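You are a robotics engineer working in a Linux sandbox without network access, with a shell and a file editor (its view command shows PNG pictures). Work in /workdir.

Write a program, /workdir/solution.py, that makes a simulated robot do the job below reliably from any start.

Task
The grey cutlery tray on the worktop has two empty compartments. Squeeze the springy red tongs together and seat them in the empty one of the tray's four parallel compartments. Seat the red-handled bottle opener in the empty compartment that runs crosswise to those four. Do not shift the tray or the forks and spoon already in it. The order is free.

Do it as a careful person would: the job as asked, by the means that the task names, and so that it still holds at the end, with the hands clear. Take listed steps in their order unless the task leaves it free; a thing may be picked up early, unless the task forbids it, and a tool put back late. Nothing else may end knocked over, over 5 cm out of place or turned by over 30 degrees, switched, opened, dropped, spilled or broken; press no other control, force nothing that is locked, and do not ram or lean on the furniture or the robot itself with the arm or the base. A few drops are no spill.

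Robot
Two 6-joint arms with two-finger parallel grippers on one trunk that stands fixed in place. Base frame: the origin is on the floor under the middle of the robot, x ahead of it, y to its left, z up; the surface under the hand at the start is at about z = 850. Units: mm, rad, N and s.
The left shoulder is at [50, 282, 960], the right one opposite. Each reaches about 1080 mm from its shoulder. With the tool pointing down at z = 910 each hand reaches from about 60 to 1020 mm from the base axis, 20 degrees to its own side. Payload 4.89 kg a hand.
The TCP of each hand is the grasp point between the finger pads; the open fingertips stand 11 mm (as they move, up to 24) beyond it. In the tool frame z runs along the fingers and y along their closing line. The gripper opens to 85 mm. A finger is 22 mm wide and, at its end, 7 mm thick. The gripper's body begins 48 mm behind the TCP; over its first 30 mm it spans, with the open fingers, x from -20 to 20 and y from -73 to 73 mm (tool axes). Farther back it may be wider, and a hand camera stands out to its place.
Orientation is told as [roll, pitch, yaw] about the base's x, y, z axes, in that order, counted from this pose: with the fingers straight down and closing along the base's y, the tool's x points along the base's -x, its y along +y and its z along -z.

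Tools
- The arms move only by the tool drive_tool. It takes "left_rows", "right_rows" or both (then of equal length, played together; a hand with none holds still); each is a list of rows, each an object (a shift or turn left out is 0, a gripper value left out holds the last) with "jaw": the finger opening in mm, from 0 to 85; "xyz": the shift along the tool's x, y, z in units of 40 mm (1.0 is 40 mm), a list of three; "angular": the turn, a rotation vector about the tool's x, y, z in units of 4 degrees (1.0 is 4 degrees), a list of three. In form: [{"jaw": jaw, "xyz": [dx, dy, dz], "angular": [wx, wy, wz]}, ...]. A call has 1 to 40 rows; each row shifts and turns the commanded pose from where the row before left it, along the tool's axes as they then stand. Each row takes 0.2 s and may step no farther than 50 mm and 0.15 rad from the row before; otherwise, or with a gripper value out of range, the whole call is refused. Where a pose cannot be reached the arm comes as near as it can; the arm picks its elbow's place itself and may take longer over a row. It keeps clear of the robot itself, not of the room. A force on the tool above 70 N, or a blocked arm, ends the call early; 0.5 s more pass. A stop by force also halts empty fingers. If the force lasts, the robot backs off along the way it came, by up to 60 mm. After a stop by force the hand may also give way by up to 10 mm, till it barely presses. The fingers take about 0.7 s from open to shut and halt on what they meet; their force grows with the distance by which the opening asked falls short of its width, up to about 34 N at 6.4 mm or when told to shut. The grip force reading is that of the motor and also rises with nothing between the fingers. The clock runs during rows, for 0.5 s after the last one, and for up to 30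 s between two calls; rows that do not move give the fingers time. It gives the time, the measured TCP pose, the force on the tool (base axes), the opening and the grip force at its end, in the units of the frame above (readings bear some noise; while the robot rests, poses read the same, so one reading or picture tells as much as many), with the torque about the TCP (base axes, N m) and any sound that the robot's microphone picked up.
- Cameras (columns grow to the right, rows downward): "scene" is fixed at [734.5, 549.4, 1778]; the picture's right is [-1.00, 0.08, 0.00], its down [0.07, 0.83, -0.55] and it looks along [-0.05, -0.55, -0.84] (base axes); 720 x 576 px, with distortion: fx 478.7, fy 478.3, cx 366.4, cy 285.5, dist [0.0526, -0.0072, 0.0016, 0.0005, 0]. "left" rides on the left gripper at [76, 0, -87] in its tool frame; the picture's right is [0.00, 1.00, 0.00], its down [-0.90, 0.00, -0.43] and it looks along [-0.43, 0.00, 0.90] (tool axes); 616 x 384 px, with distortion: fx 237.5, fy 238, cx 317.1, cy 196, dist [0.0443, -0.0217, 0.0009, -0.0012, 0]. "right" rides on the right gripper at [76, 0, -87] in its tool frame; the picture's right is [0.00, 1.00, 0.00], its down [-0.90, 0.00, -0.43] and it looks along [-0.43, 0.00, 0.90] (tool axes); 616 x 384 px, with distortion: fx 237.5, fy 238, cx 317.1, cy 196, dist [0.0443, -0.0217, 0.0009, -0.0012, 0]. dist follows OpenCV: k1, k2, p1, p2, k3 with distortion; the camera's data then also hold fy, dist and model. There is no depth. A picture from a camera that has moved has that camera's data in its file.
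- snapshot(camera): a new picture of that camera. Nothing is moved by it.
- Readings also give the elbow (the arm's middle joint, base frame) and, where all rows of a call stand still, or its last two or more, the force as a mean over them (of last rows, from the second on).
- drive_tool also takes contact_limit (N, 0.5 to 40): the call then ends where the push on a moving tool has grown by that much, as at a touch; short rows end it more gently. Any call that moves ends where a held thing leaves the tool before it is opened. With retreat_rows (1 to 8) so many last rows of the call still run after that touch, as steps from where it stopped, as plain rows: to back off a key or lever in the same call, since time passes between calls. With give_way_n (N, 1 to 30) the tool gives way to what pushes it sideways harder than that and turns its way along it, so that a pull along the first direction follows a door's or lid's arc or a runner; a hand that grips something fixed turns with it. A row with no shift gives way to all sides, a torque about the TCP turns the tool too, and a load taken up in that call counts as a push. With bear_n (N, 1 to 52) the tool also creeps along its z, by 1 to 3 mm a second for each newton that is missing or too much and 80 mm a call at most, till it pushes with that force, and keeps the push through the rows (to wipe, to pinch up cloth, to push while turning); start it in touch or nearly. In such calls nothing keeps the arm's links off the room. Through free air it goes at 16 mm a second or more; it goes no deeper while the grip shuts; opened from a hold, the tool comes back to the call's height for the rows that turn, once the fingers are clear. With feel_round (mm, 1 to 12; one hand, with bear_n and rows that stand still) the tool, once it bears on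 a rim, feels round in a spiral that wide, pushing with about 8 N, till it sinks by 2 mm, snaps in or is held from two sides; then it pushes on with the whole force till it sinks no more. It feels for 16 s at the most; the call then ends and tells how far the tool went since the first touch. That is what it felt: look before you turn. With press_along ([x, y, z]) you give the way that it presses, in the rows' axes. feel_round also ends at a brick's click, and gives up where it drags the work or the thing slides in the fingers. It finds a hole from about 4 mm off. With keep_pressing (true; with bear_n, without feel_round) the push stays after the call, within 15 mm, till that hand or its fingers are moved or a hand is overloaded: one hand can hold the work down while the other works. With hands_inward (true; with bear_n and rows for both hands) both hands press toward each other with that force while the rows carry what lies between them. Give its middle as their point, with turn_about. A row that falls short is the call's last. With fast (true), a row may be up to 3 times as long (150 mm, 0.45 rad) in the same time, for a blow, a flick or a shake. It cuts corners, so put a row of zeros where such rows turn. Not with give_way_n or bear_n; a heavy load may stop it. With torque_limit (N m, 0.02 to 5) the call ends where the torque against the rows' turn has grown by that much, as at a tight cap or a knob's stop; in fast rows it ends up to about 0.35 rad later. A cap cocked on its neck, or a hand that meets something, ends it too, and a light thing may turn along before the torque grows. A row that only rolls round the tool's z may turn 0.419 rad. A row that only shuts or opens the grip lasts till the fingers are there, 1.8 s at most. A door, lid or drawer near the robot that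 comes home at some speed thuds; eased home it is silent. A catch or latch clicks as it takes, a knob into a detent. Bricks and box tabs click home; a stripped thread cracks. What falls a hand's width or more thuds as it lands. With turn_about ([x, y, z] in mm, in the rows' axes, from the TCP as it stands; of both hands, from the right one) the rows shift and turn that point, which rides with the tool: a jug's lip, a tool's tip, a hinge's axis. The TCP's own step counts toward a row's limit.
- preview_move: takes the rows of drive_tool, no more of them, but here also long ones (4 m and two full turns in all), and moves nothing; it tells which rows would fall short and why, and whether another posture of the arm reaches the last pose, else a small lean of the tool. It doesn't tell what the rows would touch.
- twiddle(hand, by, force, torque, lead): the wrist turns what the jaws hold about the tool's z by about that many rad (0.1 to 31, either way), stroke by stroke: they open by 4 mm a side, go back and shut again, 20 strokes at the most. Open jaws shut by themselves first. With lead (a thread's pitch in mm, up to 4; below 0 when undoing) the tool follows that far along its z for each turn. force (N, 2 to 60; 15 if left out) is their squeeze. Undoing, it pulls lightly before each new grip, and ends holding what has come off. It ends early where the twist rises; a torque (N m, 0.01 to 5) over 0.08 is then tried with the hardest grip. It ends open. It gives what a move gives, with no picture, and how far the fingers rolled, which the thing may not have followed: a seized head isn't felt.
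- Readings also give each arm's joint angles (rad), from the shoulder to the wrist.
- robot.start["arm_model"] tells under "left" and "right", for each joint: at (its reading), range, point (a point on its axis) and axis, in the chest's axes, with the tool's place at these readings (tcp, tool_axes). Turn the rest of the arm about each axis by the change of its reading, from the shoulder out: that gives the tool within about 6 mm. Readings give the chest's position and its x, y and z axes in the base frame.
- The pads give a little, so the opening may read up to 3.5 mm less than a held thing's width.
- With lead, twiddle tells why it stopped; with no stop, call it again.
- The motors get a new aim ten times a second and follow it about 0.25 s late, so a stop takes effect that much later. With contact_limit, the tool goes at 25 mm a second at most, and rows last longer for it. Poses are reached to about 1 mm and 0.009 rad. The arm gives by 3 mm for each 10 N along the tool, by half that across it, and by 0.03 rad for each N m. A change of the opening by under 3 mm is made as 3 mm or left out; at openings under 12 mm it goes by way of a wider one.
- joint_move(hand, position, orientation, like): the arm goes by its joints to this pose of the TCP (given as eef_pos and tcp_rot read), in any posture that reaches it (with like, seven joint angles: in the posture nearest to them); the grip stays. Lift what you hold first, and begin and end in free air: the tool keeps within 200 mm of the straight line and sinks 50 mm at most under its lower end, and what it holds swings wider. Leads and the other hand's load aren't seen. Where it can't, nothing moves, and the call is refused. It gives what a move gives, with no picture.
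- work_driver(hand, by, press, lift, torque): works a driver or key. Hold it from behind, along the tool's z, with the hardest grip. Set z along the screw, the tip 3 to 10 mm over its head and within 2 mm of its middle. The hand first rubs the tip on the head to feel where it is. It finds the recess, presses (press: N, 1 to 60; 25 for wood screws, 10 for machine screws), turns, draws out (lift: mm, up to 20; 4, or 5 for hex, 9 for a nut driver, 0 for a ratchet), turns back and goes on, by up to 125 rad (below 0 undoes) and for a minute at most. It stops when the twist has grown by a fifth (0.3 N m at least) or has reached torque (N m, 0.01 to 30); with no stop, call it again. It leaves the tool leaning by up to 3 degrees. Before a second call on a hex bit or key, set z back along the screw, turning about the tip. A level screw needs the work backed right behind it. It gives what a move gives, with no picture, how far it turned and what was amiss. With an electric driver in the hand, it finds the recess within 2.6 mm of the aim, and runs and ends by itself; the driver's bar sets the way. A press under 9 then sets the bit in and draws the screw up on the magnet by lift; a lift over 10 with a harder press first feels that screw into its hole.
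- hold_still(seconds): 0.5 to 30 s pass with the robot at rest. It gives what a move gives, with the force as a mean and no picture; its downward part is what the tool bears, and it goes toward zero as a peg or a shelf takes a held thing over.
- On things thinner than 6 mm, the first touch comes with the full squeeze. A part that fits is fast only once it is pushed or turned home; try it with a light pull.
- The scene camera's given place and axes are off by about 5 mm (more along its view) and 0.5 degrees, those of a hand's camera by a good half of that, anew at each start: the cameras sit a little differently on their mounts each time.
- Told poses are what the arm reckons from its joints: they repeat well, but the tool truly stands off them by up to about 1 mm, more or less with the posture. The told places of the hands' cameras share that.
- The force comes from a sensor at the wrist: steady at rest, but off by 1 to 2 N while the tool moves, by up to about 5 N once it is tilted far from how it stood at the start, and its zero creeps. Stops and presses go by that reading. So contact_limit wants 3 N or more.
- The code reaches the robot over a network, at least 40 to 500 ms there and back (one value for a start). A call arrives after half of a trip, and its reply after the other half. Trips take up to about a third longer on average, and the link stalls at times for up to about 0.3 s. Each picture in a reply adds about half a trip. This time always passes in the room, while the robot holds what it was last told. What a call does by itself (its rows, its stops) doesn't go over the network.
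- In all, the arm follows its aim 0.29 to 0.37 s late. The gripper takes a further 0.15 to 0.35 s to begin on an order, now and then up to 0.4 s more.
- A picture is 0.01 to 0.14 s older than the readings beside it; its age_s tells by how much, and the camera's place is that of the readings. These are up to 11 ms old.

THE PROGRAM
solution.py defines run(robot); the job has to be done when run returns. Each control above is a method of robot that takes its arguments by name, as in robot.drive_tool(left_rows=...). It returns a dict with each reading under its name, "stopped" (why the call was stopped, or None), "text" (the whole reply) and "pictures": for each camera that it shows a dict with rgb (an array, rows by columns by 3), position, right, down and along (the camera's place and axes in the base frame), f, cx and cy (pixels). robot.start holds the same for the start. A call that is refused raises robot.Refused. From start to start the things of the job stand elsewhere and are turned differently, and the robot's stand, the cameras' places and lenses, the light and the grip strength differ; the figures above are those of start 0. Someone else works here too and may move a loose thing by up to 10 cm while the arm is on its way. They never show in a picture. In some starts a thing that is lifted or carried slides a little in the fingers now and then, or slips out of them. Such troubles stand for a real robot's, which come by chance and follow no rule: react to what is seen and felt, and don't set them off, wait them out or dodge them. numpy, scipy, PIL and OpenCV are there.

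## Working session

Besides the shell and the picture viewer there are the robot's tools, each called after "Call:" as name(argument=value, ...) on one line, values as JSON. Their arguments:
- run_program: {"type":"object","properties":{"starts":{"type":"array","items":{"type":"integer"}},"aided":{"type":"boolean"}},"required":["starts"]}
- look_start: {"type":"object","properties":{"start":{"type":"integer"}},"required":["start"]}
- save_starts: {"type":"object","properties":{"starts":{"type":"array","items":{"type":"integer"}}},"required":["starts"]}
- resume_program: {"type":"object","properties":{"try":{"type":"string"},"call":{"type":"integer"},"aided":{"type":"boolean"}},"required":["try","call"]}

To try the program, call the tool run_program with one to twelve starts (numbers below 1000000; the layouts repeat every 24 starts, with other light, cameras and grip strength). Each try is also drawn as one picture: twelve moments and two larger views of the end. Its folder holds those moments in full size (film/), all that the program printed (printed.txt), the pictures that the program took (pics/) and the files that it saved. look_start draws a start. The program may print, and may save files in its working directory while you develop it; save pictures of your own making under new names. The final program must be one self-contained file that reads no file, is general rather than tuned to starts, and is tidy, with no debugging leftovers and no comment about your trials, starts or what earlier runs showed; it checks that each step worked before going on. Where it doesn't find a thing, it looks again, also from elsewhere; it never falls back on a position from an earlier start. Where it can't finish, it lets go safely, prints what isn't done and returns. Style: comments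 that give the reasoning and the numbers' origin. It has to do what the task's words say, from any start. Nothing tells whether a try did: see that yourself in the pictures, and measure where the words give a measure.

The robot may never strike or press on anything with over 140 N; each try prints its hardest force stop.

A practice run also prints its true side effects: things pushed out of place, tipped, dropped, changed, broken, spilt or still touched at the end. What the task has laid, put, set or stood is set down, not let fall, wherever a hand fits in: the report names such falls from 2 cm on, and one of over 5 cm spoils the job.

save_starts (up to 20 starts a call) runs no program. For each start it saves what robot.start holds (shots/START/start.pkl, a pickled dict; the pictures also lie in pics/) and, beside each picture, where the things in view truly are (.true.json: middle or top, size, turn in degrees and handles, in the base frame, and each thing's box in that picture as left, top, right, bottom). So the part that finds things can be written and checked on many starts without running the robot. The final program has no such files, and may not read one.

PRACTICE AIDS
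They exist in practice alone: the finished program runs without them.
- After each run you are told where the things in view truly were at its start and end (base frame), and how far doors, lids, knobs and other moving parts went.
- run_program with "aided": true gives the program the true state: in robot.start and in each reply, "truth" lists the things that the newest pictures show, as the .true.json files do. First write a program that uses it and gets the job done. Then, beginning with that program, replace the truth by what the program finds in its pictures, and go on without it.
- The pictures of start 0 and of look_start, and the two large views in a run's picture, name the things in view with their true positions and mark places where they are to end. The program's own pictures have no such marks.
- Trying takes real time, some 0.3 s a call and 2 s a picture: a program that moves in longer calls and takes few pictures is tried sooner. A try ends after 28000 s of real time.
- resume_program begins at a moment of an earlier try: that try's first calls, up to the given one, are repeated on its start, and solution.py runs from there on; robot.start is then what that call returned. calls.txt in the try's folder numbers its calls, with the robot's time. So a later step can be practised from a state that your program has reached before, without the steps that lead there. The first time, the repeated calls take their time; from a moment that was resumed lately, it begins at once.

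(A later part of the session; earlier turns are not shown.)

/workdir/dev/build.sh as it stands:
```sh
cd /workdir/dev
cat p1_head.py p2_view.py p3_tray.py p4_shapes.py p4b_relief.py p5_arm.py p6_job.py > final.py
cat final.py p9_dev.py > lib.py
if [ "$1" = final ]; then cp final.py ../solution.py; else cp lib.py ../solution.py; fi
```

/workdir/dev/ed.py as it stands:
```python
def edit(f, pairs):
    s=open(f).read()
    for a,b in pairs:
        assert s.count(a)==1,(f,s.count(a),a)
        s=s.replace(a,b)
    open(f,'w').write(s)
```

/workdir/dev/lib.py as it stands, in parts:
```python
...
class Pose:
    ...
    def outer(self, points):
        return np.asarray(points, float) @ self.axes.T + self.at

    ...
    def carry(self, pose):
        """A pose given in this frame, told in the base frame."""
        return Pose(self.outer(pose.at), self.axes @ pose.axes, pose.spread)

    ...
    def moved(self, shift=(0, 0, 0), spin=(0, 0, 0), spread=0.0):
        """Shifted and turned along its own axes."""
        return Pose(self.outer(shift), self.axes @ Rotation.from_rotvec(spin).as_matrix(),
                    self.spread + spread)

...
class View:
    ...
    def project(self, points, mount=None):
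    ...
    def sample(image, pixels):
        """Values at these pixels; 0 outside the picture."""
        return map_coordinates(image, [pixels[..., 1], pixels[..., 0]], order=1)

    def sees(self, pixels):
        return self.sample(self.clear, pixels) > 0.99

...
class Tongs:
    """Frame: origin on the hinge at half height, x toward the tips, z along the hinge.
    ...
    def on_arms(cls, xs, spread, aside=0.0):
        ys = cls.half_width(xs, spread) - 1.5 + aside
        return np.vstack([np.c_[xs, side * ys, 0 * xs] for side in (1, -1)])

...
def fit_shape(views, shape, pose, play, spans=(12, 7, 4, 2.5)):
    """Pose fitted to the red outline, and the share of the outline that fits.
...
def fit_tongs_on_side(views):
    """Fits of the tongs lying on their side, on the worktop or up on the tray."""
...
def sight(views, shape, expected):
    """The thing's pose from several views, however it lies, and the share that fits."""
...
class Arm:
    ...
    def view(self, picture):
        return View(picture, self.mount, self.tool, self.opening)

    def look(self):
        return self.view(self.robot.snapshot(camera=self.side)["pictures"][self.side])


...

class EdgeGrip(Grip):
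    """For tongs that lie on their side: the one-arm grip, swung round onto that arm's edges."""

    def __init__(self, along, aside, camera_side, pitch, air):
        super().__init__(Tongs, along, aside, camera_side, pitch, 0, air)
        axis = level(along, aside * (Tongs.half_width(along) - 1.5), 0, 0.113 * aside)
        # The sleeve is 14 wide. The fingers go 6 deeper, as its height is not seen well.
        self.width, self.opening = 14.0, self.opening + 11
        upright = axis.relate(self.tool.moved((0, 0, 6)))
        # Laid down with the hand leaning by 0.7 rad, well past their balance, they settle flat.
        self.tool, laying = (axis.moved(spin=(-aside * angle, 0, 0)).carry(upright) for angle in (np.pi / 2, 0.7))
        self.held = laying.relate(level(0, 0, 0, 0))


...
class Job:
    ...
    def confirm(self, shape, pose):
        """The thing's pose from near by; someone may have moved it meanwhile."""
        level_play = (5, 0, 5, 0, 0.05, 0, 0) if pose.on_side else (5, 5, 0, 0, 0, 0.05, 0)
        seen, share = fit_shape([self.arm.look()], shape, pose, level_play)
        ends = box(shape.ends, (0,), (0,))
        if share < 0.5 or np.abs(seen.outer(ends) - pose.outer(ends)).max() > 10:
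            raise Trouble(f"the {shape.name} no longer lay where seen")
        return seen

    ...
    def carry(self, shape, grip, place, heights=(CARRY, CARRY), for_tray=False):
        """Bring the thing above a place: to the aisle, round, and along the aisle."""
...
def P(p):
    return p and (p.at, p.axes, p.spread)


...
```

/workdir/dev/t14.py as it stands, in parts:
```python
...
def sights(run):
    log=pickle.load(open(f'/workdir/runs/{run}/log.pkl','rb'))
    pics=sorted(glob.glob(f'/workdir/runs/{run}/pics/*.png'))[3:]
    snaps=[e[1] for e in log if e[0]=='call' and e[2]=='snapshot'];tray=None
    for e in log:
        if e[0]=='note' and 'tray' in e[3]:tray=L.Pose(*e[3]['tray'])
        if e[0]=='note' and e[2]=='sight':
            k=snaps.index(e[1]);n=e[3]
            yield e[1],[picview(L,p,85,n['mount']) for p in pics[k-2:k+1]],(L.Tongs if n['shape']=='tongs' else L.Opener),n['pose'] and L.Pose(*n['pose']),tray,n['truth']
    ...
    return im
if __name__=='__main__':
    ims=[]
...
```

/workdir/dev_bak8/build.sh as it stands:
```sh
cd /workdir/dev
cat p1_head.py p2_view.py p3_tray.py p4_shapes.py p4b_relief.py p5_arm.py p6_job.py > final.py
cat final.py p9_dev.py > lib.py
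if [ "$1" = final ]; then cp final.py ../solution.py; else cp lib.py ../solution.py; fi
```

```bash
cd /workdir/dev; sed -n 1,215p final.py
```

```text
"""Seat the tongs and the bottle opener in the cutlery tray.

Units are mm, rad and N; places are in the base frame unless said otherwise.
"""
from contextlib import suppress
from dataclasses import dataclass, replace
from itertools import product

import cv2
import numpy as np
from scipy.ndimage import gaussian_filter1d, map_coordinates, uniform_filter1d
from scipy.optimize import least_squares
from scipy.spatial import KDTree
from scipy.spatial.transform import Rotation

TABLE = 850.0                      # worktop height, from the robot's description
UP = np.array([0.0, 0.0, 1.0])

# The tray's measures, taken from close pictures. Its frame has the origin in the middle,
# and y along the four parallel compartments, toward the crosswise one.
TRAY_HALF = (138.6, 173.7)         # outline of the rim
RIM, DIVIDER_TOP, FLOOR = TABLE + 50, TABLE + 46.2, TABLE + 4
LANE_PITCH = 68.0                  # dividers stand at x = -68, 0 and 68
CROSS_DIVIDER = 105.0
LANE_ENDS = (-170.0, 104.0)        # inner length of a parallel compartment: 274
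CROSS_MIDDLE, CROSS_LENGTH = 138.0, 270.0


class Trouble(Exception):
    """A step did not work; the message says what was seen or felt."""


class NotFound(Trouble):
    """Something was looked for everywhere, in vain."""


def heading(angle):
    """Level unit vector at this angle from the base's x."""
    return np.array([np.cos(angle), np.sin(angle), 0.0])


def wrap(angle):
    return (angle + np.pi) % (2 * np.pi) - np.pi


def turn(axis, angle):
    return Rotation.from_euler(axis, angle).as_matrix()


def box(xs, ys, zs):
    return np.array([(x, y, z) for x in xs for y in ys for z in zs], float)


@dataclass(frozen=True)
class Pose:
    """A frame: its origin and its axes (as columns). Spread is the tongs' opening."""
    at: np.ndarray
    axes: np.ndarray
    spread: float = 0.0

    def outer(self, points):
        return np.asarray(points, float) @ self.axes.T + self.at

    def inner(self, points):
        return (np.asarray(points, float) - self.at) @ self.axes

    def carry(self, pose):
        """A pose given in this frame, told in the base frame."""
        return Pose(self.outer(pose.at), self.axes @ pose.axes, pose.spread)

    def relate(self, pose):
        """A pose given in the base frame, told in this frame."""
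        return Pose(self.inner(pose.at), self.axes.T @ pose.axes, pose.spread)

    def moved(self, shift=(0, 0, 0), spin=(0, 0, 0), spread=0.0):
        """Shifted and turned along its own axes."""
        return Pose(self.outer(shift), self.axes @ Rotation.from_rotvec(spin).as_matrix(),
                    self.spread + spread)

    def raised(self, by):
        return replace(self, at=self.at + by * UP)

    @property
    def yaw(self):
        return np.arctan2(self.axes[1, 0], self.axes[0, 0])

    @property
    def on_side(self):
        return abs(self.axes[2, 1]) > abs(self.axes[2, 2])


def level(x, y, z, yaw, spread=0.0):
    return Pose(np.array([x, y, z], float), turn("z", yaw), spread)


# ---------------------------------------------------------------- pictures

def fingertip_reach(opening):
    """How far the fingertips stand beyond the TCP: 11 open, 24 shut, on a 57 mm link."""
    return np.sqrt(57.0 ** 2 - (opening / 2 - 5) ** 2) - 32.5


def gripper_solids(opening):
    """Convex lumps, in the tool frame, that cover the gripper as its camera sees it."""
    inner, tip = opening / 2, fingertip_reach(opening)
    solids = [box((-38, 38), (-38, 38), (-80, -69))]
    for side in (-1, 1):
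        pad = box((-11, 11), (inner, inner + 12), (tip - 38, tip))
        knuckle = box((-14, 14), (inner, inner + 32), (tip - 56, tip - 35))
        link = np.vstack([box((-20, 20), (inner + 1, inner + 14), (tip - 50, tip - 39)),
                          box((-20, 20), (7, 20), (-80,))])
        crank = np.vstack([box((-14, 14), (inner + 14, inner + 32), (tip - 50,)),
                           box((-14, 14), (30, 73), (-85,))])
        solids += [solid * (1, side, 1) for solid in (pad, knuckle, link, crank)]
    return solids


class View:
    """One picture with its camera. Mount is that camera's (shared) correction."""

    def __init__(self, picture, mount=None, tool=None, opening=0.0):
        self.origin = np.array(picture["position"], float)
        self.axes = np.array([picture[k] for k in ("right", "down", "along")], float)
        self.focal = np.array([picture["f"], picture.get("fy", picture["f"])])
        self.centre = np.array([picture["cx"], picture["cy"]])
        self.dist = np.array(picture.get("dist", np.zeros(5)), float)
        self.mount = np.zeros(6) if mount is None else mount
        rgb = cv2.GaussianBlur(picture["rgb"].astype(np.float32), (0, 0), 0.6)
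        self.luma, self.white = rgb.mean(axis=2), rgb.min(axis=2)
        light = np.log(self.luma + 10)
        self.detail = light - cv2.GaussianBlur(light, (0, 0), 3)
        self.clear = np.ones(self.luma.shape, np.float32)
        if tool is not None:
            self._mask_gripper(tool, opening)
        self._measure_red(rgb)

    def _mask_gripper(self, tool, opening):
        for solid in gripper_solids(opening):
            local = (tool.outer(solid) - self.eye()) @ self.axes.T
            pixels = local[:, :2] / np.maximum(local[:, 2:], 5) * self.focal + self.centre
            cv2.fillConvexPoly(self.clear, cv2.convexHull(pixels.astype(np.int32)), 0)
        # 7 px more cover the mount's 3 mm of play at the fingers' distance.
        self.clear = cv2.erode(self.clear, np.ones((15, 15), np.uint8))

    def _measure_red(self, rgb):
        # Worktop and tray are near grey, so the pale pixels tell the colour cast.
        top = rgb.max(axis=2)
        pale = (self.white > 0.65 * top) & (self.white > 60) & (top < 250)
        if pale.sum() > 500:
            rgb = rgb / np.median(rgb[pale] / self.luma[pale][:, None], axis=0)
        r, g, b = np.moveaxis(rgb, 2, 0)
        # Wood, teapot and labels are brown or orange (green well over blue). The
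        # measure is linear, so that blur leaves its edges where they are.
        self.redness = np.maximum(r - g - 1.5 * np.maximum(g - b, 0), 0).astype(np.float32)
        self.red = np.clip((self.redness / (r + 20) - 0.15) / 0.2, 0, 1).astype(np.float32)

    def eye(self, mount=None):
        mount = self.mount if mount is None else mount
        return self.origin + mount[:3] @ self.axes

    def project(self, points, mount=None):
        mount = self.mount if mount is None else mount
        axes = Rotation.from_rotvec(mount[3:]).as_matrix() @ self.axes
        local = (np.asarray(points, float) - self.eye(mount)) @ axes.T
        depth = np.maximum(local[..., 2], 1e-3)
        x, y = np.clip(local[..., 0] / depth, -9, 9), np.clip(local[..., 1] / depth, -9, 9)
        k1, k2, p1, p2 = self.dist[:4]
        r2 = np.minimum(x * x + y * y, 2.6)    # the lens model holds to the corners only
        gain = 1 + k1 * r2 + k2 * r2 * r2
        bent = np.stack([x * gain + 2 * p1 * x * y + p2 * (r2 + 2 * x * x),
                         y * gain + p1 * (r2 + 2 * y * y) + 2 * p2 * x * y], axis=-1)
        return bent * self.focal + self.centre

    @staticmethod
    def sample(image, pixels):
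        """Values at these pixels; 0 outside the picture."""
        return map_coordinates(image, [pixels[..., 1], pixels[..., 0]], order=1)

    def sees(self, pixels):
        return self.sample(self.clear, pixels) > 0.99

    def from_above(self, image, frame, xs, ys):
        """The image laid on the frame's x-y plane, indexed [x, y]."""
        grid = np.stack(np.meshgrid(xs, ys, [0.0], indexing="ij"), axis=-1)[:, :, 0]
        return cv2.remap(image, self.project(frame.outer(grid)).astype(np.float32), None,
                         cv2.INTER_LINEAR)


def profiles(view, image, pixels, normals, span):
    """The image across a line, every half pixel, averaged 1 px to both sides along it."""
    steps = np.arange(-span, span + 0.25, 0.5)
    across = pixels[:, None] + steps[:, None] * normals[:, None]
    along = (normals[:, ::-1] * (1, -1))[:, None]
    values = np.mean([view.sample(image, across + k * along) for k in (-1, 0, 1)], axis=0)
    return steps, values, view.sees(across)


def best_peaks(steps, response, seen, span):
    """Offset and height of each row's peak, the nearer ones being preferred."""
    inner = response[:, 1:-1]
    usable = (inner >= response[:, :-2]) & (inner > response[:, 2:]) & (np.abs(steps[1:-1]) <= span)
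    usable &= uniform_filter1d(seen.astype(float), 7, axis=1)[:, 1:-1] > 0.99
    k = (inner * usable / (1 + (steps[1:-1] / span) ** 2)).argmax(axis=1)
    rows = np.arange(len(k))
    before, peak, after = (response[rows, k + i] for i in range(3))
    between = 0.25 * (after - before) / np.maximum(2 * peak - before - after, 1e-6)
    return steps[k + 1] + np.clip(between, -0.25, 0.25), peak * usable[rows, k]


# ---------------------------------------------------------------- the tray

def tray_lines():
    """(from, to, is_rim): the dividers' bright tops, and the rim's outline clockwise."""
    (w, h), top = TRAY_HALF, DIVIDER_TOP
    lines = [((k * LANE_PITCH, -160, top), (k * LANE_PITCH, 95, top), False) for k in (-1, 0, 1)]
```

```bash
cd /workdir/dev; python3 - <<'E'
from ed import edit
edit('p6_job.py',[('''        level_play = (5, 0, 5, 0, 0.05, 0, 0) if pose.on_side else (5, 5, 0, 0, 0, 0.05, 0)
        seen, share = fit_shape([self.arm.look()], shape, pose, level_play)
''','''        view = self.arm.look()
        if pose.on_side:                       # one arm hides the other, so there is little to fit
            sleeves = view.project(pose.outer(Tongs.on_arms(np.arange(30, 150, 5), pose.spread)))
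            seen, share = pose, view.sample(view.red, sleeves).sum() / max(view.sees(sleeves).sum(), 1)
        else:
            seen, share = fit_shape([view], shape, pose, (5, 5, 0, 0, 0, 0.05, 0))
''')])
edit('p6_job.py' if 'class EdgeGrip' in open('p6_job.py').read() else 'p5_arm.py',[('''        self.tool, laying = (axis.moved(spin=(-aside * angle, 0, 0)).carry(upright) for angle in (np.pi / 2, 0.7))
''','''        self.tool, laying = (axis.moved(spin=(-aside * lean, 0, 0)).carry(upright)
                             for lean in (np.pi / 2, 0.7))
''')])
E
sh build.sh; awk 'length>110' final.py; cat r10.py; (cat lib.py; echo "SET=((709,-68,-90.8),(593.8,-306.9,-154.4),(740,-160,175))"; cat r10.py) > ../solution.py
```

```text
def run(robot):
    robot = Spy(robot)
    job = object.__new__(Job)
    job.arms = [Arm(robot, s) for s in ("right", "left")]
    arm = job.arm = job.arms[0]
    job.tray, job.aisle = level(*SET[0][:2], 0, np.radians(SET[0][2])), 579
    relief = object.__new__(Relief); relief.points = job.tray.outer(tray_walls())
    home = level(*SET[1][:2], 865, np.radians(SET[1][2]))
    job.lane, job.surveyed, job.home, job.failed, job.most_tip = 3, set(), {Tongs: (home, relief)}, [], 0.26
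    job.last_seen, job.dropped, job.first_views = {Tongs: level(*SET[2][:2], 865, np.radians(SET[2][2]))}, set(), []
    print(job.seat(Tongs))
    job.park(arm)
```

Call:
resume_program(try="049_start174", call=97, aided=true)

```text
start 174: the program ran to its end; ended at 482 s after 64 calls; force stops 0; side effects: none; picture: runs/051_start174/film.png
truly, at the start (base frame, mm): tongs middle [530.0, -352.0, 865.0], turned -154.0 degrees; cutlery tray top [677.0, -172.0, 854.0], turned -90.0 degrees; bottle opener middle [573.0, 358.0, 862.0], turned -88.0 degrees; cutlery tray top [848.0, -70.0, 854.0], turned -90.0 degrees; cereal bowl middle [760.0, 220.0, 884.0], turned -90.0 degrees; sponge middle [730.0, 380.0, 866.0]; fork middle [665.0, 46.0, 865.0], turned 0.0 degrees; dish brush middle [885.0, 240.0, 870.0], turned -87.0 degrees; fork middle [687.0, 18.0, 865.0], turned 0.0 degrees; tumbler middle [715.0, -390.0, 896.0], turned -90.0 degrees; fork middle [695.0, -22.0, 865.0], turned 0.0 degrees; sink plug middle [860.0, 430.0, 863.0], turned -90.0 degrees; spoon middle [665.0, -103.0, 863.0], turned 2.0 degrees; fork middle [659.0, -50.0, 865.0], turned 0.0 degrees; cutlery tray middle [710.0, -70.0, 875.0], turned -90.0 degrees; toaster cancel button middle [825.0, -390.0, 888.0], slid to -0.0 (shut 0.0, open 2.0)
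truly, at the end (base frame, mm): tongs middle [674.0, -159.0, 869.0], turned 180.0 degrees; cutlery tray top [673.0, -169.0, 854.0], turned -91.0 degrees; bottle opener middle [573.0, 358.0, 862.0], turned -88.0 degrees; cutlery tray top [846.0, -70.0, 854.0], turned -91.0 degrees; tumbler middle [715.0, -390.0, 896.0], turned -90.0 degrees; mug middle [725.0, -560.0, 897.0], turned -110.0 degrees; sponge middle [730.0, 380.0, 866.0]; slice of bread middle [709.0, 610.0, 863.0]; side plate middle [710.0, 610.0, 860.0], turned -90.0 degrees; toaster browning dial middle [821.0, -450.0, 888.0], turned to 100.0 degrees (shut 0.0, open 250.0); toaster cancel button middle [825.0, -390.0, 888.0], slid to -0.0 (shut 0.0, open 2.0); mug middle [730.0, -740.0, 897.0], turned -75.0 degrees; cereal bowl middle [760.0, 220.0, 884.0], turned -90.0 degrees
truly, parts that move: toaster cancel button slides from 0 (shut) to 2 (open) mm: -0 at the start, -0 to -0 on the way, -0 at the end; toaster browning dial turns from 0 (shut) to 250 (open) degrees: 100 at the start, 100 to 100 on the way, 100 at the end; toaster lever slides from 0 (shut) to 76 (open) mm: -0 at the start, -0 to -0 on the way, -0 at the end
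True
```

```bash
cd /workdir/dev; cat ../runs/051_start174/notes.txt; cat ../runs/051_start174/printed.txt
```

```text
7 t300 survey right [708.2 -67.9] -91.12 3 578.19 [-0.1 -0.3 2.2] [0.079 0.164 0.047]
13 t313 sight ton [738.8 -160.9 863.4][91.1 -18.8 175.4] 0.86 T[613.0, -151.0, 890.0] 176.0 89
13 t313 tray 3 True 0.94 1120.10 [708.7 -68.2] -91.15 708.00 -68.00 875.00
13 t313 plan right 123.00 1 [121.6 32.3 -0.0][90.0 0.0 6.5] 28 lift 1020.00 1020.00 room 8.30 None
14 t324 jaw 28 27.60 0.00 [1.4 -0.6 1.6]
16 t330 confirm [0.0 0.0] 0.00
18 t337 confirm [0.0 0.0] 0.00
19 t340 jaw 0 17.60 43.60 [1.6 0.3 1.3]
25 t373 stop 5 [494.8 -382.8 884.2] stopped in row 13 (right hand): the forc [0.1 0.6 3.6]
26 t376 jaw 28 27.60 0.20 [0.3 0.6 1.5]
26 t376 lay_down 
35 t397 sight ton [602.5 -322.6 865.0][0.0 0.0 -140.7] 1.00 T[495.0, -391.0, 865.0] -140.0 180
35 t397 tray 3 True 0.97 1119.70 [709.8 -68.9] -91.25 708.00 -68.00 875.00
35 t397 plan right 98.00 0 [92.7 0.0 17.3][180.0 -17.2 0.0] 54 lift 1020.00 1020.00 room 48.30 [102.0 93.0 869.0][0.0 0.0 -90.0]s-0.033
38 t411 confirm [-0.9 -1.1] 0.19
40 t418 confirm [2.1 -0.1] 0.02
41 t422 jaw 0 12.80 43.90 [0.8 -0.3 2.0]
43 t424 held 1.75 -1.00 0.99 T[504.0, -404.0, 1002.0] -133.0 180
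45 t428 held 1.25 -1.50 0.99 T[542.0, -373.0, 1004.0] 174.0 180
47 t432 tray 1 True 0.96 1022.20 [708.6 -68.3] -91.17 708.00 -68.00 875.00
48 t432 held 1.75 -1.50 0.99 T[634.0, -177.0, 1005.0] -166.0 180
50 t436 held 1.75 -1.00 0.99 T[674.0, -172.0, 939.0] -166.0 180
51 t444 stop 9 [709.3 -165.9 886.9] stopped in row 33 (right hand): the forc [1.0 -0.4 1.0]
51 t444 lowered dz 0.61 [708.6 -68.3] -91.17
54 t451 jaw 36 35.60 0.00 [1.7 -0.2 1.3]
63 t474 sight ton [800.5 -175.3 874.8][-2.0 0.1 177.4]s-0.036 0.95 T[674.0, -159.0, 869.0] 180.0 180
63 t474 tray 3 True 0.98 1119.40 [708.7 -68.0] -91.11 708.00 -68.00 875.00
63 t474 seated [105.5 93.9 874.8][-2.0 0.1 -91.5]s-0.036
True
```

View /workdir/runs/051_start174/film.png

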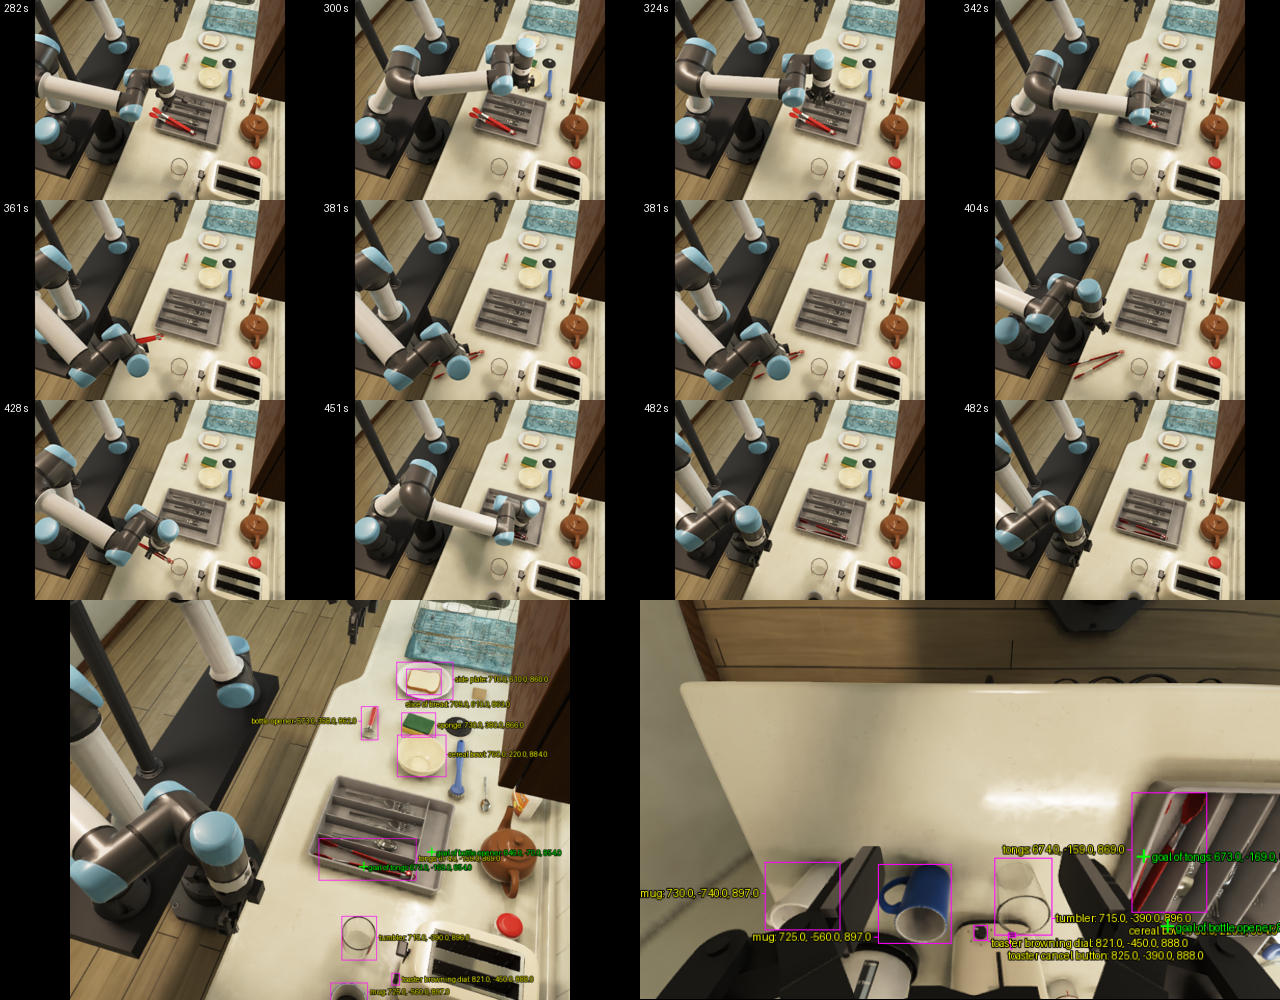

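```bash
cd /workdir/dev; grep -n "class EdgeGrip" -A14 p*.py; sed -n 18,40p ../runs/023_start15/calls.txt; head -30 ../runs/023_start15/notes.txt
```

```text
p6_job.py:32:class EdgeGrip(Grip):
p6_job.py-33-    """For tongs that lie on their side: the one-arm grip, swung round onto that arm's edges."""
p6_job.py-34-
p6_job.py-35-    def __init__(self, along, aside, camera_side, pitch, air):
p6_job.py-36-        super().__init__(Tongs, along, aside, camera_side, pitch, 0, air)
p6_job.py-37-        axis = level(along, aside * (Tongs.half_width(along) - 1.5), 0, 0.113 * aside)
p6_job.py-38-        # The sleeve is 14 wide. The fingers go 6 deeper, as its height is not seen well.
p6_job.py-39-        self.width, self.opening = 14.0, self.opening + 11
p6_job.py-40-        upright = axis.relate(self.tool.moved((0, 0, 6)))
p6_job.py-41-        # Laid down with the hand leaning by 0.7 rad, well past their balance, they settle flat.
p6_job.py-42-        self.tool, laying = (axis.moved(spin=(-aside * lean, 0, 0)).carry(upright)
p6_job.py-43-                             for lean in (np.pi / 2, 0.7))
p6_job.py-44-        self.held = laying.relate(level(0, 0, 0, 0))
p6_job.py-45-
p6_job.py-46-
18 54.6 s drive_tool
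19 54.8 s snapshot
20 57.5 s drive_tool
21 59.6 s drive_tool
22 64.5 s drive_tool
23 67.0 s drive_tool
24 69.7 s drive_tool
25 71.3 s drive_tool
26 73.8 s drive_tool
27 77.9 s drive_tool
28 78.2 s snapshot
29 82.2 s drive_tool
30 82.5 s snapshot
31 86.6 s drive_tool
32 86.8 s snapshot
33 94.2 s drive_tool
34 94.5 s snapshot
35 98.5 s drive_tool
36 98.8 s snapshot
37 103.0 s drive_tool
38 103.2 s snapshot
39 109.7 s drive_tool
40 109.9 s snapshot
8 t19 survey right [710.9 -20.5] -90.14 3 575.90 [0.5 1.1 1.5] [-0.029 -0.078 -0.025]
14 t33 sight ton [600.1 -188.6 865.0][0.0 0.0 -98.8] 0.99 T[594.0, -315.0, 865.0] -99.0 0
14 t33 tray 3 True [711.9 -20.7] -90.20 710.00 -20.00 875.00
14 t33 plan right 98.00 [92.7 0.0 17.3][180.0 -17.2 0.0] 54 room 28.75 [102.0 93.0 869.0][0.0 0.0 -90.0]s-0.033
17 t48 confirm [-0.4 -0.6] 0.07
19 t55 confirm [1.9 -0.4] 0.05
20 t58 jaw 0 12.80 31.20 [-0.2 -0.4 3.7]
22 t64 DROP [575.0 -159.2 1020.2]
24 t70 jaw 0 0.00 25.30 [0.8 0.7 -0.8]
24 t70 TROUBLE put_in_tray test drop
32 t87 sight ton [1019.7 -214.7 919.9][-30.0 27.6 -2.7]s-0.046 0.30 T[634.0, -179.0, 858.0] 178.0 90
38 t103 sight ton [763.9 -184.6 860.2][66.8 17.3 165.0]s0.445 0.54 T[634.0, -179.0, 858.0] 178.0 90
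44 t118 sight ton [762.6 -184.3 861.8][18.0 -9.9 177.4]s-0.161 0.36 T[634.0, -179.0, 858.0] 178.0 90
50 t134 sight ton [757.5 -184.1 860.4][-59.6 -20.3 176.5]s-0.117 0.78 T[634.0, -179.0, 858.0] 178.0 90
56 t150 sight ton [1022.7 -196.2 902.1][45.3 11.1 11.4]s0.129 0.20 T[634.0, -179.0, 858.0] 178.0 90
62 t166 sight ton [762.9 -182.4 856.2][90.8 -6.8 178.4]s-0.003 0.77 T[634.0, -179.0, 858.0] 178.0 90
68 t182 sight ton [763.3 -183.8 860.2][9.7 -11.6 177.4]s-0.166 0.28 T[634.0, -179.0, 858.0] 178.0 90
76 t205 survey left [711.6 -19.5] -90.22 3 581.62 [-0.6 -1.4 -0.2] [0.036 -0.098 -0.063]
82 t220 sight ton [641.8 348.9 864.9][41.3 3.0 170.2]s-0.155 0.49 T[634.0, -179.0, 858.0] 178.0 90
88 t234 sight ton [666.9 -148.1 1003.3][-0.2 0.2 -173.2]s-0.131 0.00 T[634.0, -179.0, 858.0] 178.0 90
95 t253 sight ton [777.9 -175.4 847.2][-54.9 -15.7 -170.9]s-0.051 0.69 T[634.0, -179.0, 858.0] 178.0 90
101 t268 sight ton [762.2 -184.8 858.4][7.1 -13.3 176.3]s-0.163 0.26 T[634.0, -179.0, 858.0] 178.0 90
108 t289 sight ton [641.3 351.3 871.1][-24.9 7.1 171.5]s-0.154 0.49 T[634.0, -179.0, 858.0] 178.0 90
114 t304 sight ton [666.9 -148.1 1003.3][-0.2 0.2 -173.2]s-0.131 0.00 T[634.0, -179.0, 858.0] 178.0 90
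120 t318 sight bot [561.6 362.5 861.5][0.0 0.0 170.2] 1.00 T[560.0, 363.0, 862.0] 170.0 0
120 t318 tray 3 True [711.0 -21.4] -90.29 710.00 -20.00 875.00
120 t318 plan left -10.00 [-10.0 0.0 16.4][180.0 0.0 0.0] 37 room 74.81 [-30.0 138.0 865.5][0.0 0.0 0.0]
123 t330 confirm [-1.6 0.0] -0.04
125 t337 confirm [-1.6 -0.6] -0.20
126 t340 jaw 0 20.80 30.50 [-0.2 -0.4 0.8]
```

```bash
cd /workdir/dev; python3 - <<'E'
from ed import edit
edit('p6_job.py',[('''        # The sleeve is 14 wide. The fingers go 6 deeper, as its height is not seen well.
        self.width, self.opening = 14.0, self.opening + 11
''','''        # The sleeve is 18 wide. The fingers go 6 deeper, as its height is not seen well.
        self.width, self.opening = 18.0, round(18 + 2 * air)
''')])
E
sh build.sh; (cat lib.py; echo "SET=((710.9,-20.5,-90.14),(600.1,-188.6,-98.8),(762,-184,178))"; cat r10.py) > ../solution.py
```

```text
(no output)
```

Call:
resume_program(try="023_start15", call=26, aided=true)

```text
start 15: the program ran to its end; ended at 536 s after 144 calls; force stops 0; side effects: none; picture: runs/052_start15/film.png
truly, at the start (base frame, mm): tongs middle [594.0, -315.0, 865.0], turned -99.0 degrees; cutlery tray top [677.0, -122.0, 854.0], turned -90.0 degrees; bottle opener middle [560.0, 363.0, 862.0], turned 170.0 degrees; cutlery tray top [848.0, -20.0, 854.0], turned -90.0 degrees; cereal bowl middle [760.0, 270.0, 884.0], turned -90.0 degrees; fork middle [665.0, 96.0, 865.0], turned 0.0 degrees; tumbler middle [715.0, -340.0, 896.0], turned -90.0 degrees; fork middle [687.0, 68.0, 865.0], turned 0.0 degrees; sponge middle [730.0, 430.0, 866.0]; fork middle [659.0, 0.0, 865.0], turned 0.0 degrees; fork middle [695.0, 28.0, 865.0], turned 0.0 degrees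; mug middle [725.0, -510.0, 897.0], turned -110.0 degrees; spoon middle [665.0, -53.0, 863.0], turned 2.0 degrees
truly, at the end (base frame, mm): tongs middle [634.0, -179.0, 858.0], turned 178.0 degrees; cutlery tray top [677.0, -122.0, 854.0], turned -90.0 degrees; bottle opener middle [560.0, 363.0, 862.0], turned 170.0 degrees; cutlery tray top [848.0, -20.0, 854.0], turned -90.0 degrees; mug middle [725.0, -510.0, 897.0], turned -110.0 degrees; tumbler middle [715.0, -340.0, 896.0], turned -90.0 degrees; sponge middle [730.0, 430.0, 866.0]; slice of bread middle [709.0, 660.0, 863.0]; side plate middle [710.0, 660.0, 860.0], turned -90.0 degrees; toaster browning dial middle [822.0, -400.0, 888.0], turned to 100.0 degrees (shut 0.0, open 250.0); cereal bowl middle [760.0, 270.0, 884.0], turned -90.0 degrees; toaster cancel button middle [825.0, -340.0, 888.0], slid to -0.0 (shut 0.0, open 2.0)
truly, parts that move: toaster cancel button slides from 0 (shut) to 2 (open) mm: -0 at the start, -0 to -0 on the way, -0 at the end; toaster browning dial turns from 0 (shut) to 250 (open) degrees: 100 at the start, 100 to 100 on the way, 100 at the end; toaster lever slides from 0 (shut) to 76 (open) mm: -0 at the start, -0 to -0 on the way, -0 at the end; top right drawer slides from 0 (shut) to 400 (open) mm: 0 at the start, 0 to 0 on the way, 0 at the end
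Looking again: something was in the way to the tongs.
Looking again: something was in the way to the tongs.
Looking again: something was in the way to the tongs.
Looking again: something was in the way to the tongs.
Looking again: something was in the way to the tongs.
Looking again: something was in the way to the tongs.
Looking again: something was in the way to the tongs.
Looking again: something was in the way to the tongs.
Looking again: something was in the way to the tongs.
Looking again: something was in the way to the tongs.
False
```

```bash
cd /workdir/dev; head -40 ../runs/052_start15/notes.txt; ls ../runs/052_start15/pics | grep png | tr '\n' ' '
```

```text
7 t88 survey right [710.9 -20.7] -90.19 3 575.92 [0.4 1.4 1.7] [-0.064 -0.085 -0.035]
13 t100 sight ton [764.1 -184.8 867.3][92.2 -5.2 177.9] 0.74 T[634.0, -179.0, 858.0] 178.0 90
13 t100 tray 3 True 0.99 1120.20 [711.5 -20.9] -90.20 710.00 -20.00 875.00
13 t100 plan right 98.00 1 [96.6 29.5 -0.0][90.0 0.0 6.5] 25 lift 1020.00 1020.00 room -7.68 None
14 t111 jaw 25 25.60 0.10 [-0.200 -0.200 0.300]
16 t116 confirm [0.0 0.0] 0.00
17 t122 stop 5 [674.1 -181.0 926.1] stopped in row 24 (right hand): the forc [0.2 0.4 0.7]
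17 t122 jaw 25 25.60 0.00 [0.2 0.4 0.7]
18 t124 TROUBLE pick something was in the way to the tongs
26 t141 sight ton [765.3 -184.8 869.2][93.6 -6.1 178.1]s-0.033 0.76 T[634.0, -179.0, 858.0] 178.0 90
26 t141 tray 3 True 0.99 1120.00 [711.5 -20.8] -90.20 710.00 -20.00 875.00
26 t141 plan right 148.00 1 [150.2 35.0 0.0][-90.0 0.0 169.3] 32 lift 1020.00 1020.00 room -4.82 None
27 t151 jaw 32 31.90 0.10 [-0.100 0.400 -0.400]
29 t156 confirm [0.0 0.0] 0.00
30 t162 stop 5 [619.7 -177.0 925.2] stopped in row 28 (right hand): the forc [-0.4 -0.2 1.7]
30 t162 jaw 32 31.90 0.00 [-0.4 -0.2 1.7]
31 t165 TROUBLE pick something was in the way to the tongs
39 t182 sight ton [765.1 -184.9 869.1][93.2 -5.8 178.0]s-0.029 0.77 T[634.0, -179.0, 858.0] 178.0 90
39 t182 tray 3 True 0.98 1120.40 [711.4 -20.8] -90.22 710.00 -20.00 875.00
39 t182 plan right 148.00 1 [146.6 35.1 -0.0][90.0 0.0 6.5] 32 lift 1020.00 1020.00 room -5.75 None
40 t191 jaw 32 31.90 0.20 [-0.300 0.300 -0.200]
42 t196 confirm [0.0 0.0] 0.00
43 t202 stop 5 [624.5 -177.4 925.8] stopped in row 28 (right hand): the forc [0.200 0.400 0.500]
43 t202 jaw 32 31.90 0.00 [0.200 0.400 0.500]
44 t206 TROUBLE pick something was in the way to the tongs
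52 t222 sight ton [765.2 -184.8 869.0][93.2 -5.8 178.0]s-0.027 0.77 T[634.0, -179.0, 858.0] 178.0 90
52 t222 tray 3 True 0.99 1120.00 [711.4 -20.8] -90.21 710.00 -20.00 875.00
52 t222 plan right 148.00 1 [143.1 34.2 0.0][90.0 0.0 23.7] 32 lift 1020.00 1020.00 room -6.42 None
53 t233 jaw 32 31.50 0.10 [-0.6 0.6 -0.4]
55 t238 confirm [0.0 0.0] 0.00
56 t245 stop 5 [631.3 -177.9 926.8] stopped in row 27 (right hand): the forc [0.0 1.4 -0.3]
56 t245 jaw 32 31.50 0.00 [0.0 1.4 -0.3]
57 t248 TROUBLE pick something was in the way to the tongs
65 t265 sight ton [764.6 -184.9 867.5][93.4 -6.3 178.0]s-0.031 0.76 T[634.0, -179.0, 858.0] 178.0 90
65 t265 tray 3 True 0.99 1119.60 [711.5 -20.8] -90.21 710.00 -20.00 875.00
65 t265 plan right 98.00 1 [93.1 28.5 0.0][90.0 0.0 23.7] 25 lift 1020.00 1020.00 room -7.69 None
66 t276 jaw 25 25.60 0.00 [0.000 0.400 -0.400]
68 t281 confirm [0.0 0.0] 0.00
69 t287 stop 5 [686.9 -179.5 926.8] stopped in row 23 (right hand): the forc [0.2 1.1 -0.7]
69 t287 jaw 25 25.60 0.00 [0.2 1.1 -0.7]
042_right.png 044_right.png 047_right.png 049_right.png 052_right.png 054_right.png 058_right.png 066_right.png 069_right.png 071_right.png 075_right.png 083_right.png 085_right.png 087_right.png 091_right.png 099_right.png 101_right.png 103_right.png 107_right.png 114_right.png 116_right.png 119_right.png 123_right.png 130_right.png 132_right.png 134_right.png 138_right.png 145_right.png 147_right.png 149_right.png 153_right.png 160_right.png 162_right.png 164_right.png 168_right.png 175_right.png 177_right.png 179_right.png 183_right.png 189_right.png 191_right.png 194_right.png 197_right.png 204_right.png 206_right.png 208_right.png 
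```

```bash
cd /workdir/runs/052_start15/pics; python3 -c "
import cv2,numpy as np
ims=[cv2.imread(f'{n}_right.png') for n in (49,52,54,58)]
cv2.imwrite('/workdir/dev/m0.png',np.vstack([np.hstack(ims[i:i+2]) for i in (0,2)]))"
```

```text
[ WARN:0@0.010] global loadsave.cpp:275 findDecoder imread_('49_right.png'): can't open/read file: check file path/integrity
[ WARN:0@0.010] global loadsave.cpp:275 findDecoder imread_('52_right.png'): can't open/read file: check file path/integrity
[ WARN:0@0.010] global loadsave.cpp:275 findDecoder imread_('54_right.png'): can't open/read file: check file path/integrity
[ WARN:0@0.010] global loadsave.cpp:275 findDecoder imread_('58_right.png'): can't open/read file: check file path/integrity
Traceback (most recent call last):
  File "<string>", line 4, in <module>
    cv2.imwrite('/workdir/dev/m0.png',np.vstack([np.hstack(ims[i:i+2]) for i in (0,2)]))
    ~~~~~~~~~~~^^^^^^^^^^^^^^^^^^^^^^^^^^^^^^^^^^^^^^^^^^^^^^^^^^^^^^^^^^^^^^^^^^^^^^^^^
cv2.error: OpenCV(4.12.0) :-1: error: (-5:Bad argument) in function 'imwrite'
> Overload resolution failed:
>  - img data type = object is not supported
>  - Expected Ptr<cv::UMat> for argument 'img'
```

View /workdir/dev/m0.png

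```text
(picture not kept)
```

```bash
cd /workdir/runs/052_start15/pics; python3 -c "
import cv2,numpy as np
ims=[cv2.imread(f'{n:03d}_right.png') for n in (49,52,54,58)]
cv2.imwrite('/workdir/dev/m0.png',np.vstack([np.hstack(ims[i:i+2]) for i in (0,2)]))"
```

```text
(no output)
```

View /workdir/dev/m0.png

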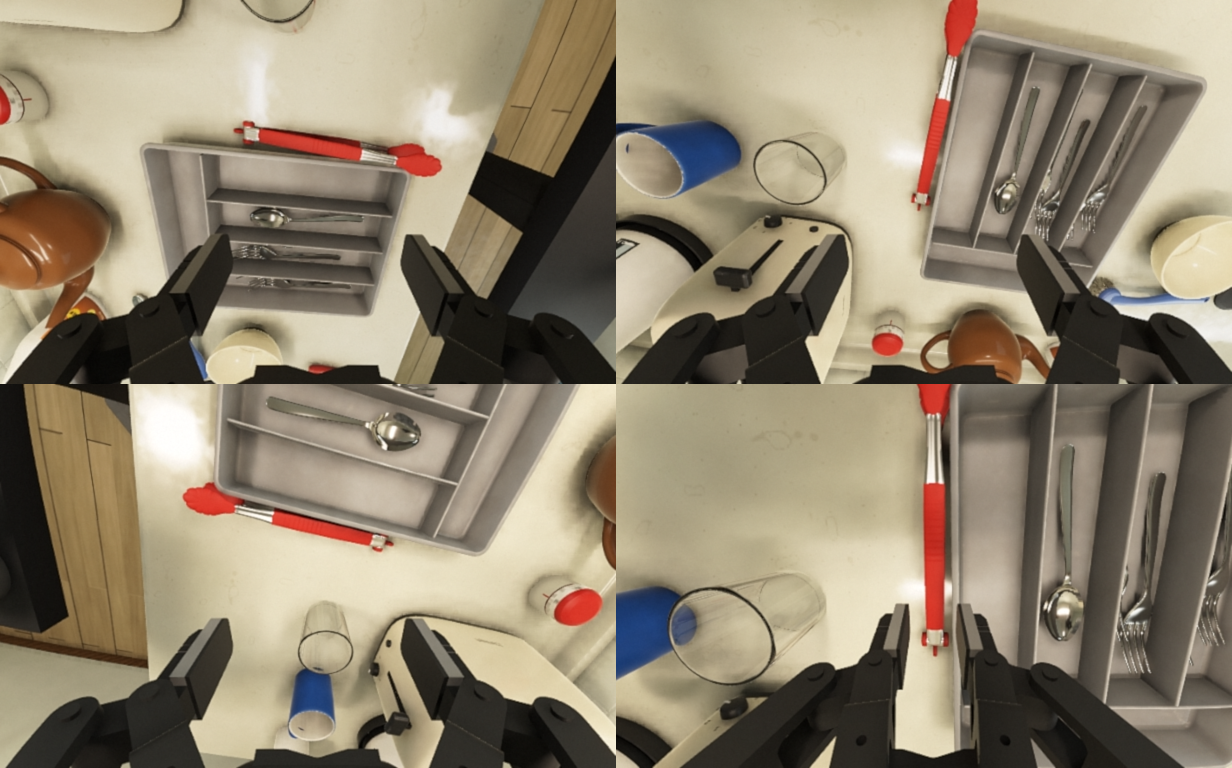

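```bash
cd /workdir/dev; cat > t41.py <<'E'
from t14 import *
import os
from multiprocessing import Pool
def one(run):
    out=[]
    try:
        for n,views,sh,pose,tray,T in sights(run):
            if sh is not L.Tongs: continue
            fits=list(L.fit_tongs_on_side(views))
            best=max([s for p,s in fits if p.on_side],default=0)
            p,s=L.sight(views,sh,None)
            out.append((run,n,round(best,2),round(s,2),bool(p and p.on_side)))
    except Exception as e: out.append((run,'err',repr(e)[:60],0,0))
    return out
if __name__=='__main__':
    runs=[os.path.basename(r) for r in sorted(glob.glob('/workdir/runs/049_*')+glob.glob('/workdir/runs/046_*')) if os.path.exists(r+'/log.pkl')]
    print(len(runs))
    with Pool(4) as P: res=sum(P.map(one,runs),[])
    print(len(res))
    for r in res:
        if r[1]=='err' or r[2]>0.5 or r[4] or r[3]<0.8: print(r)
E
nproc; timeout 560 python3 t41.py
```

```text
2
12
55
('049_start174', 103, np.float64(0.87), np.float64(0.87), True)
('049_start174', 109, np.float64(0.97), np.float64(0.97), True)
('049_start174', 115, np.float64(0.84), np.float64(0.84), True)
('049_start174', 121, np.float64(0.85), np.float64(0.85), True)
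('049_start174', 127, np.float64(0.86), np.float64(0.86), True)
('049_start174', 133, np.float64(0.86), np.float64(0.86), True)
('049_start174', 147, np.float64(0.59), np.float64(0.59), True)
('049_start174', 154, 0.0, np.float64(0.77), False)
('049_start174', 160, np.float64(0.82), np.float64(0.82), True)
('049_start174', 172, np.float64(0.87), np.float64(0.87), True)
('049_start174', 209, np.float64(0.86), np.float64(0.86), True)
```

```bash
cd /workdir/dev; sh build.sh final; cmp final.py ../solution.py && echo same; awk 'length>110' final.py; python3 -m pyflakes final.py 2>&1 | head; mkdir -p ../dev_bak9; cp p*.py final.py lib.py ../dev_bak9/; grep -n -i -E "open\(|pickle|truth|trial |start [0-9]|debug" final.py
```

```text
same
python3.13: No module named pyflakes
324:            trial = x[3:] * play if calibrate else None
549:            trial = posed(x)
```

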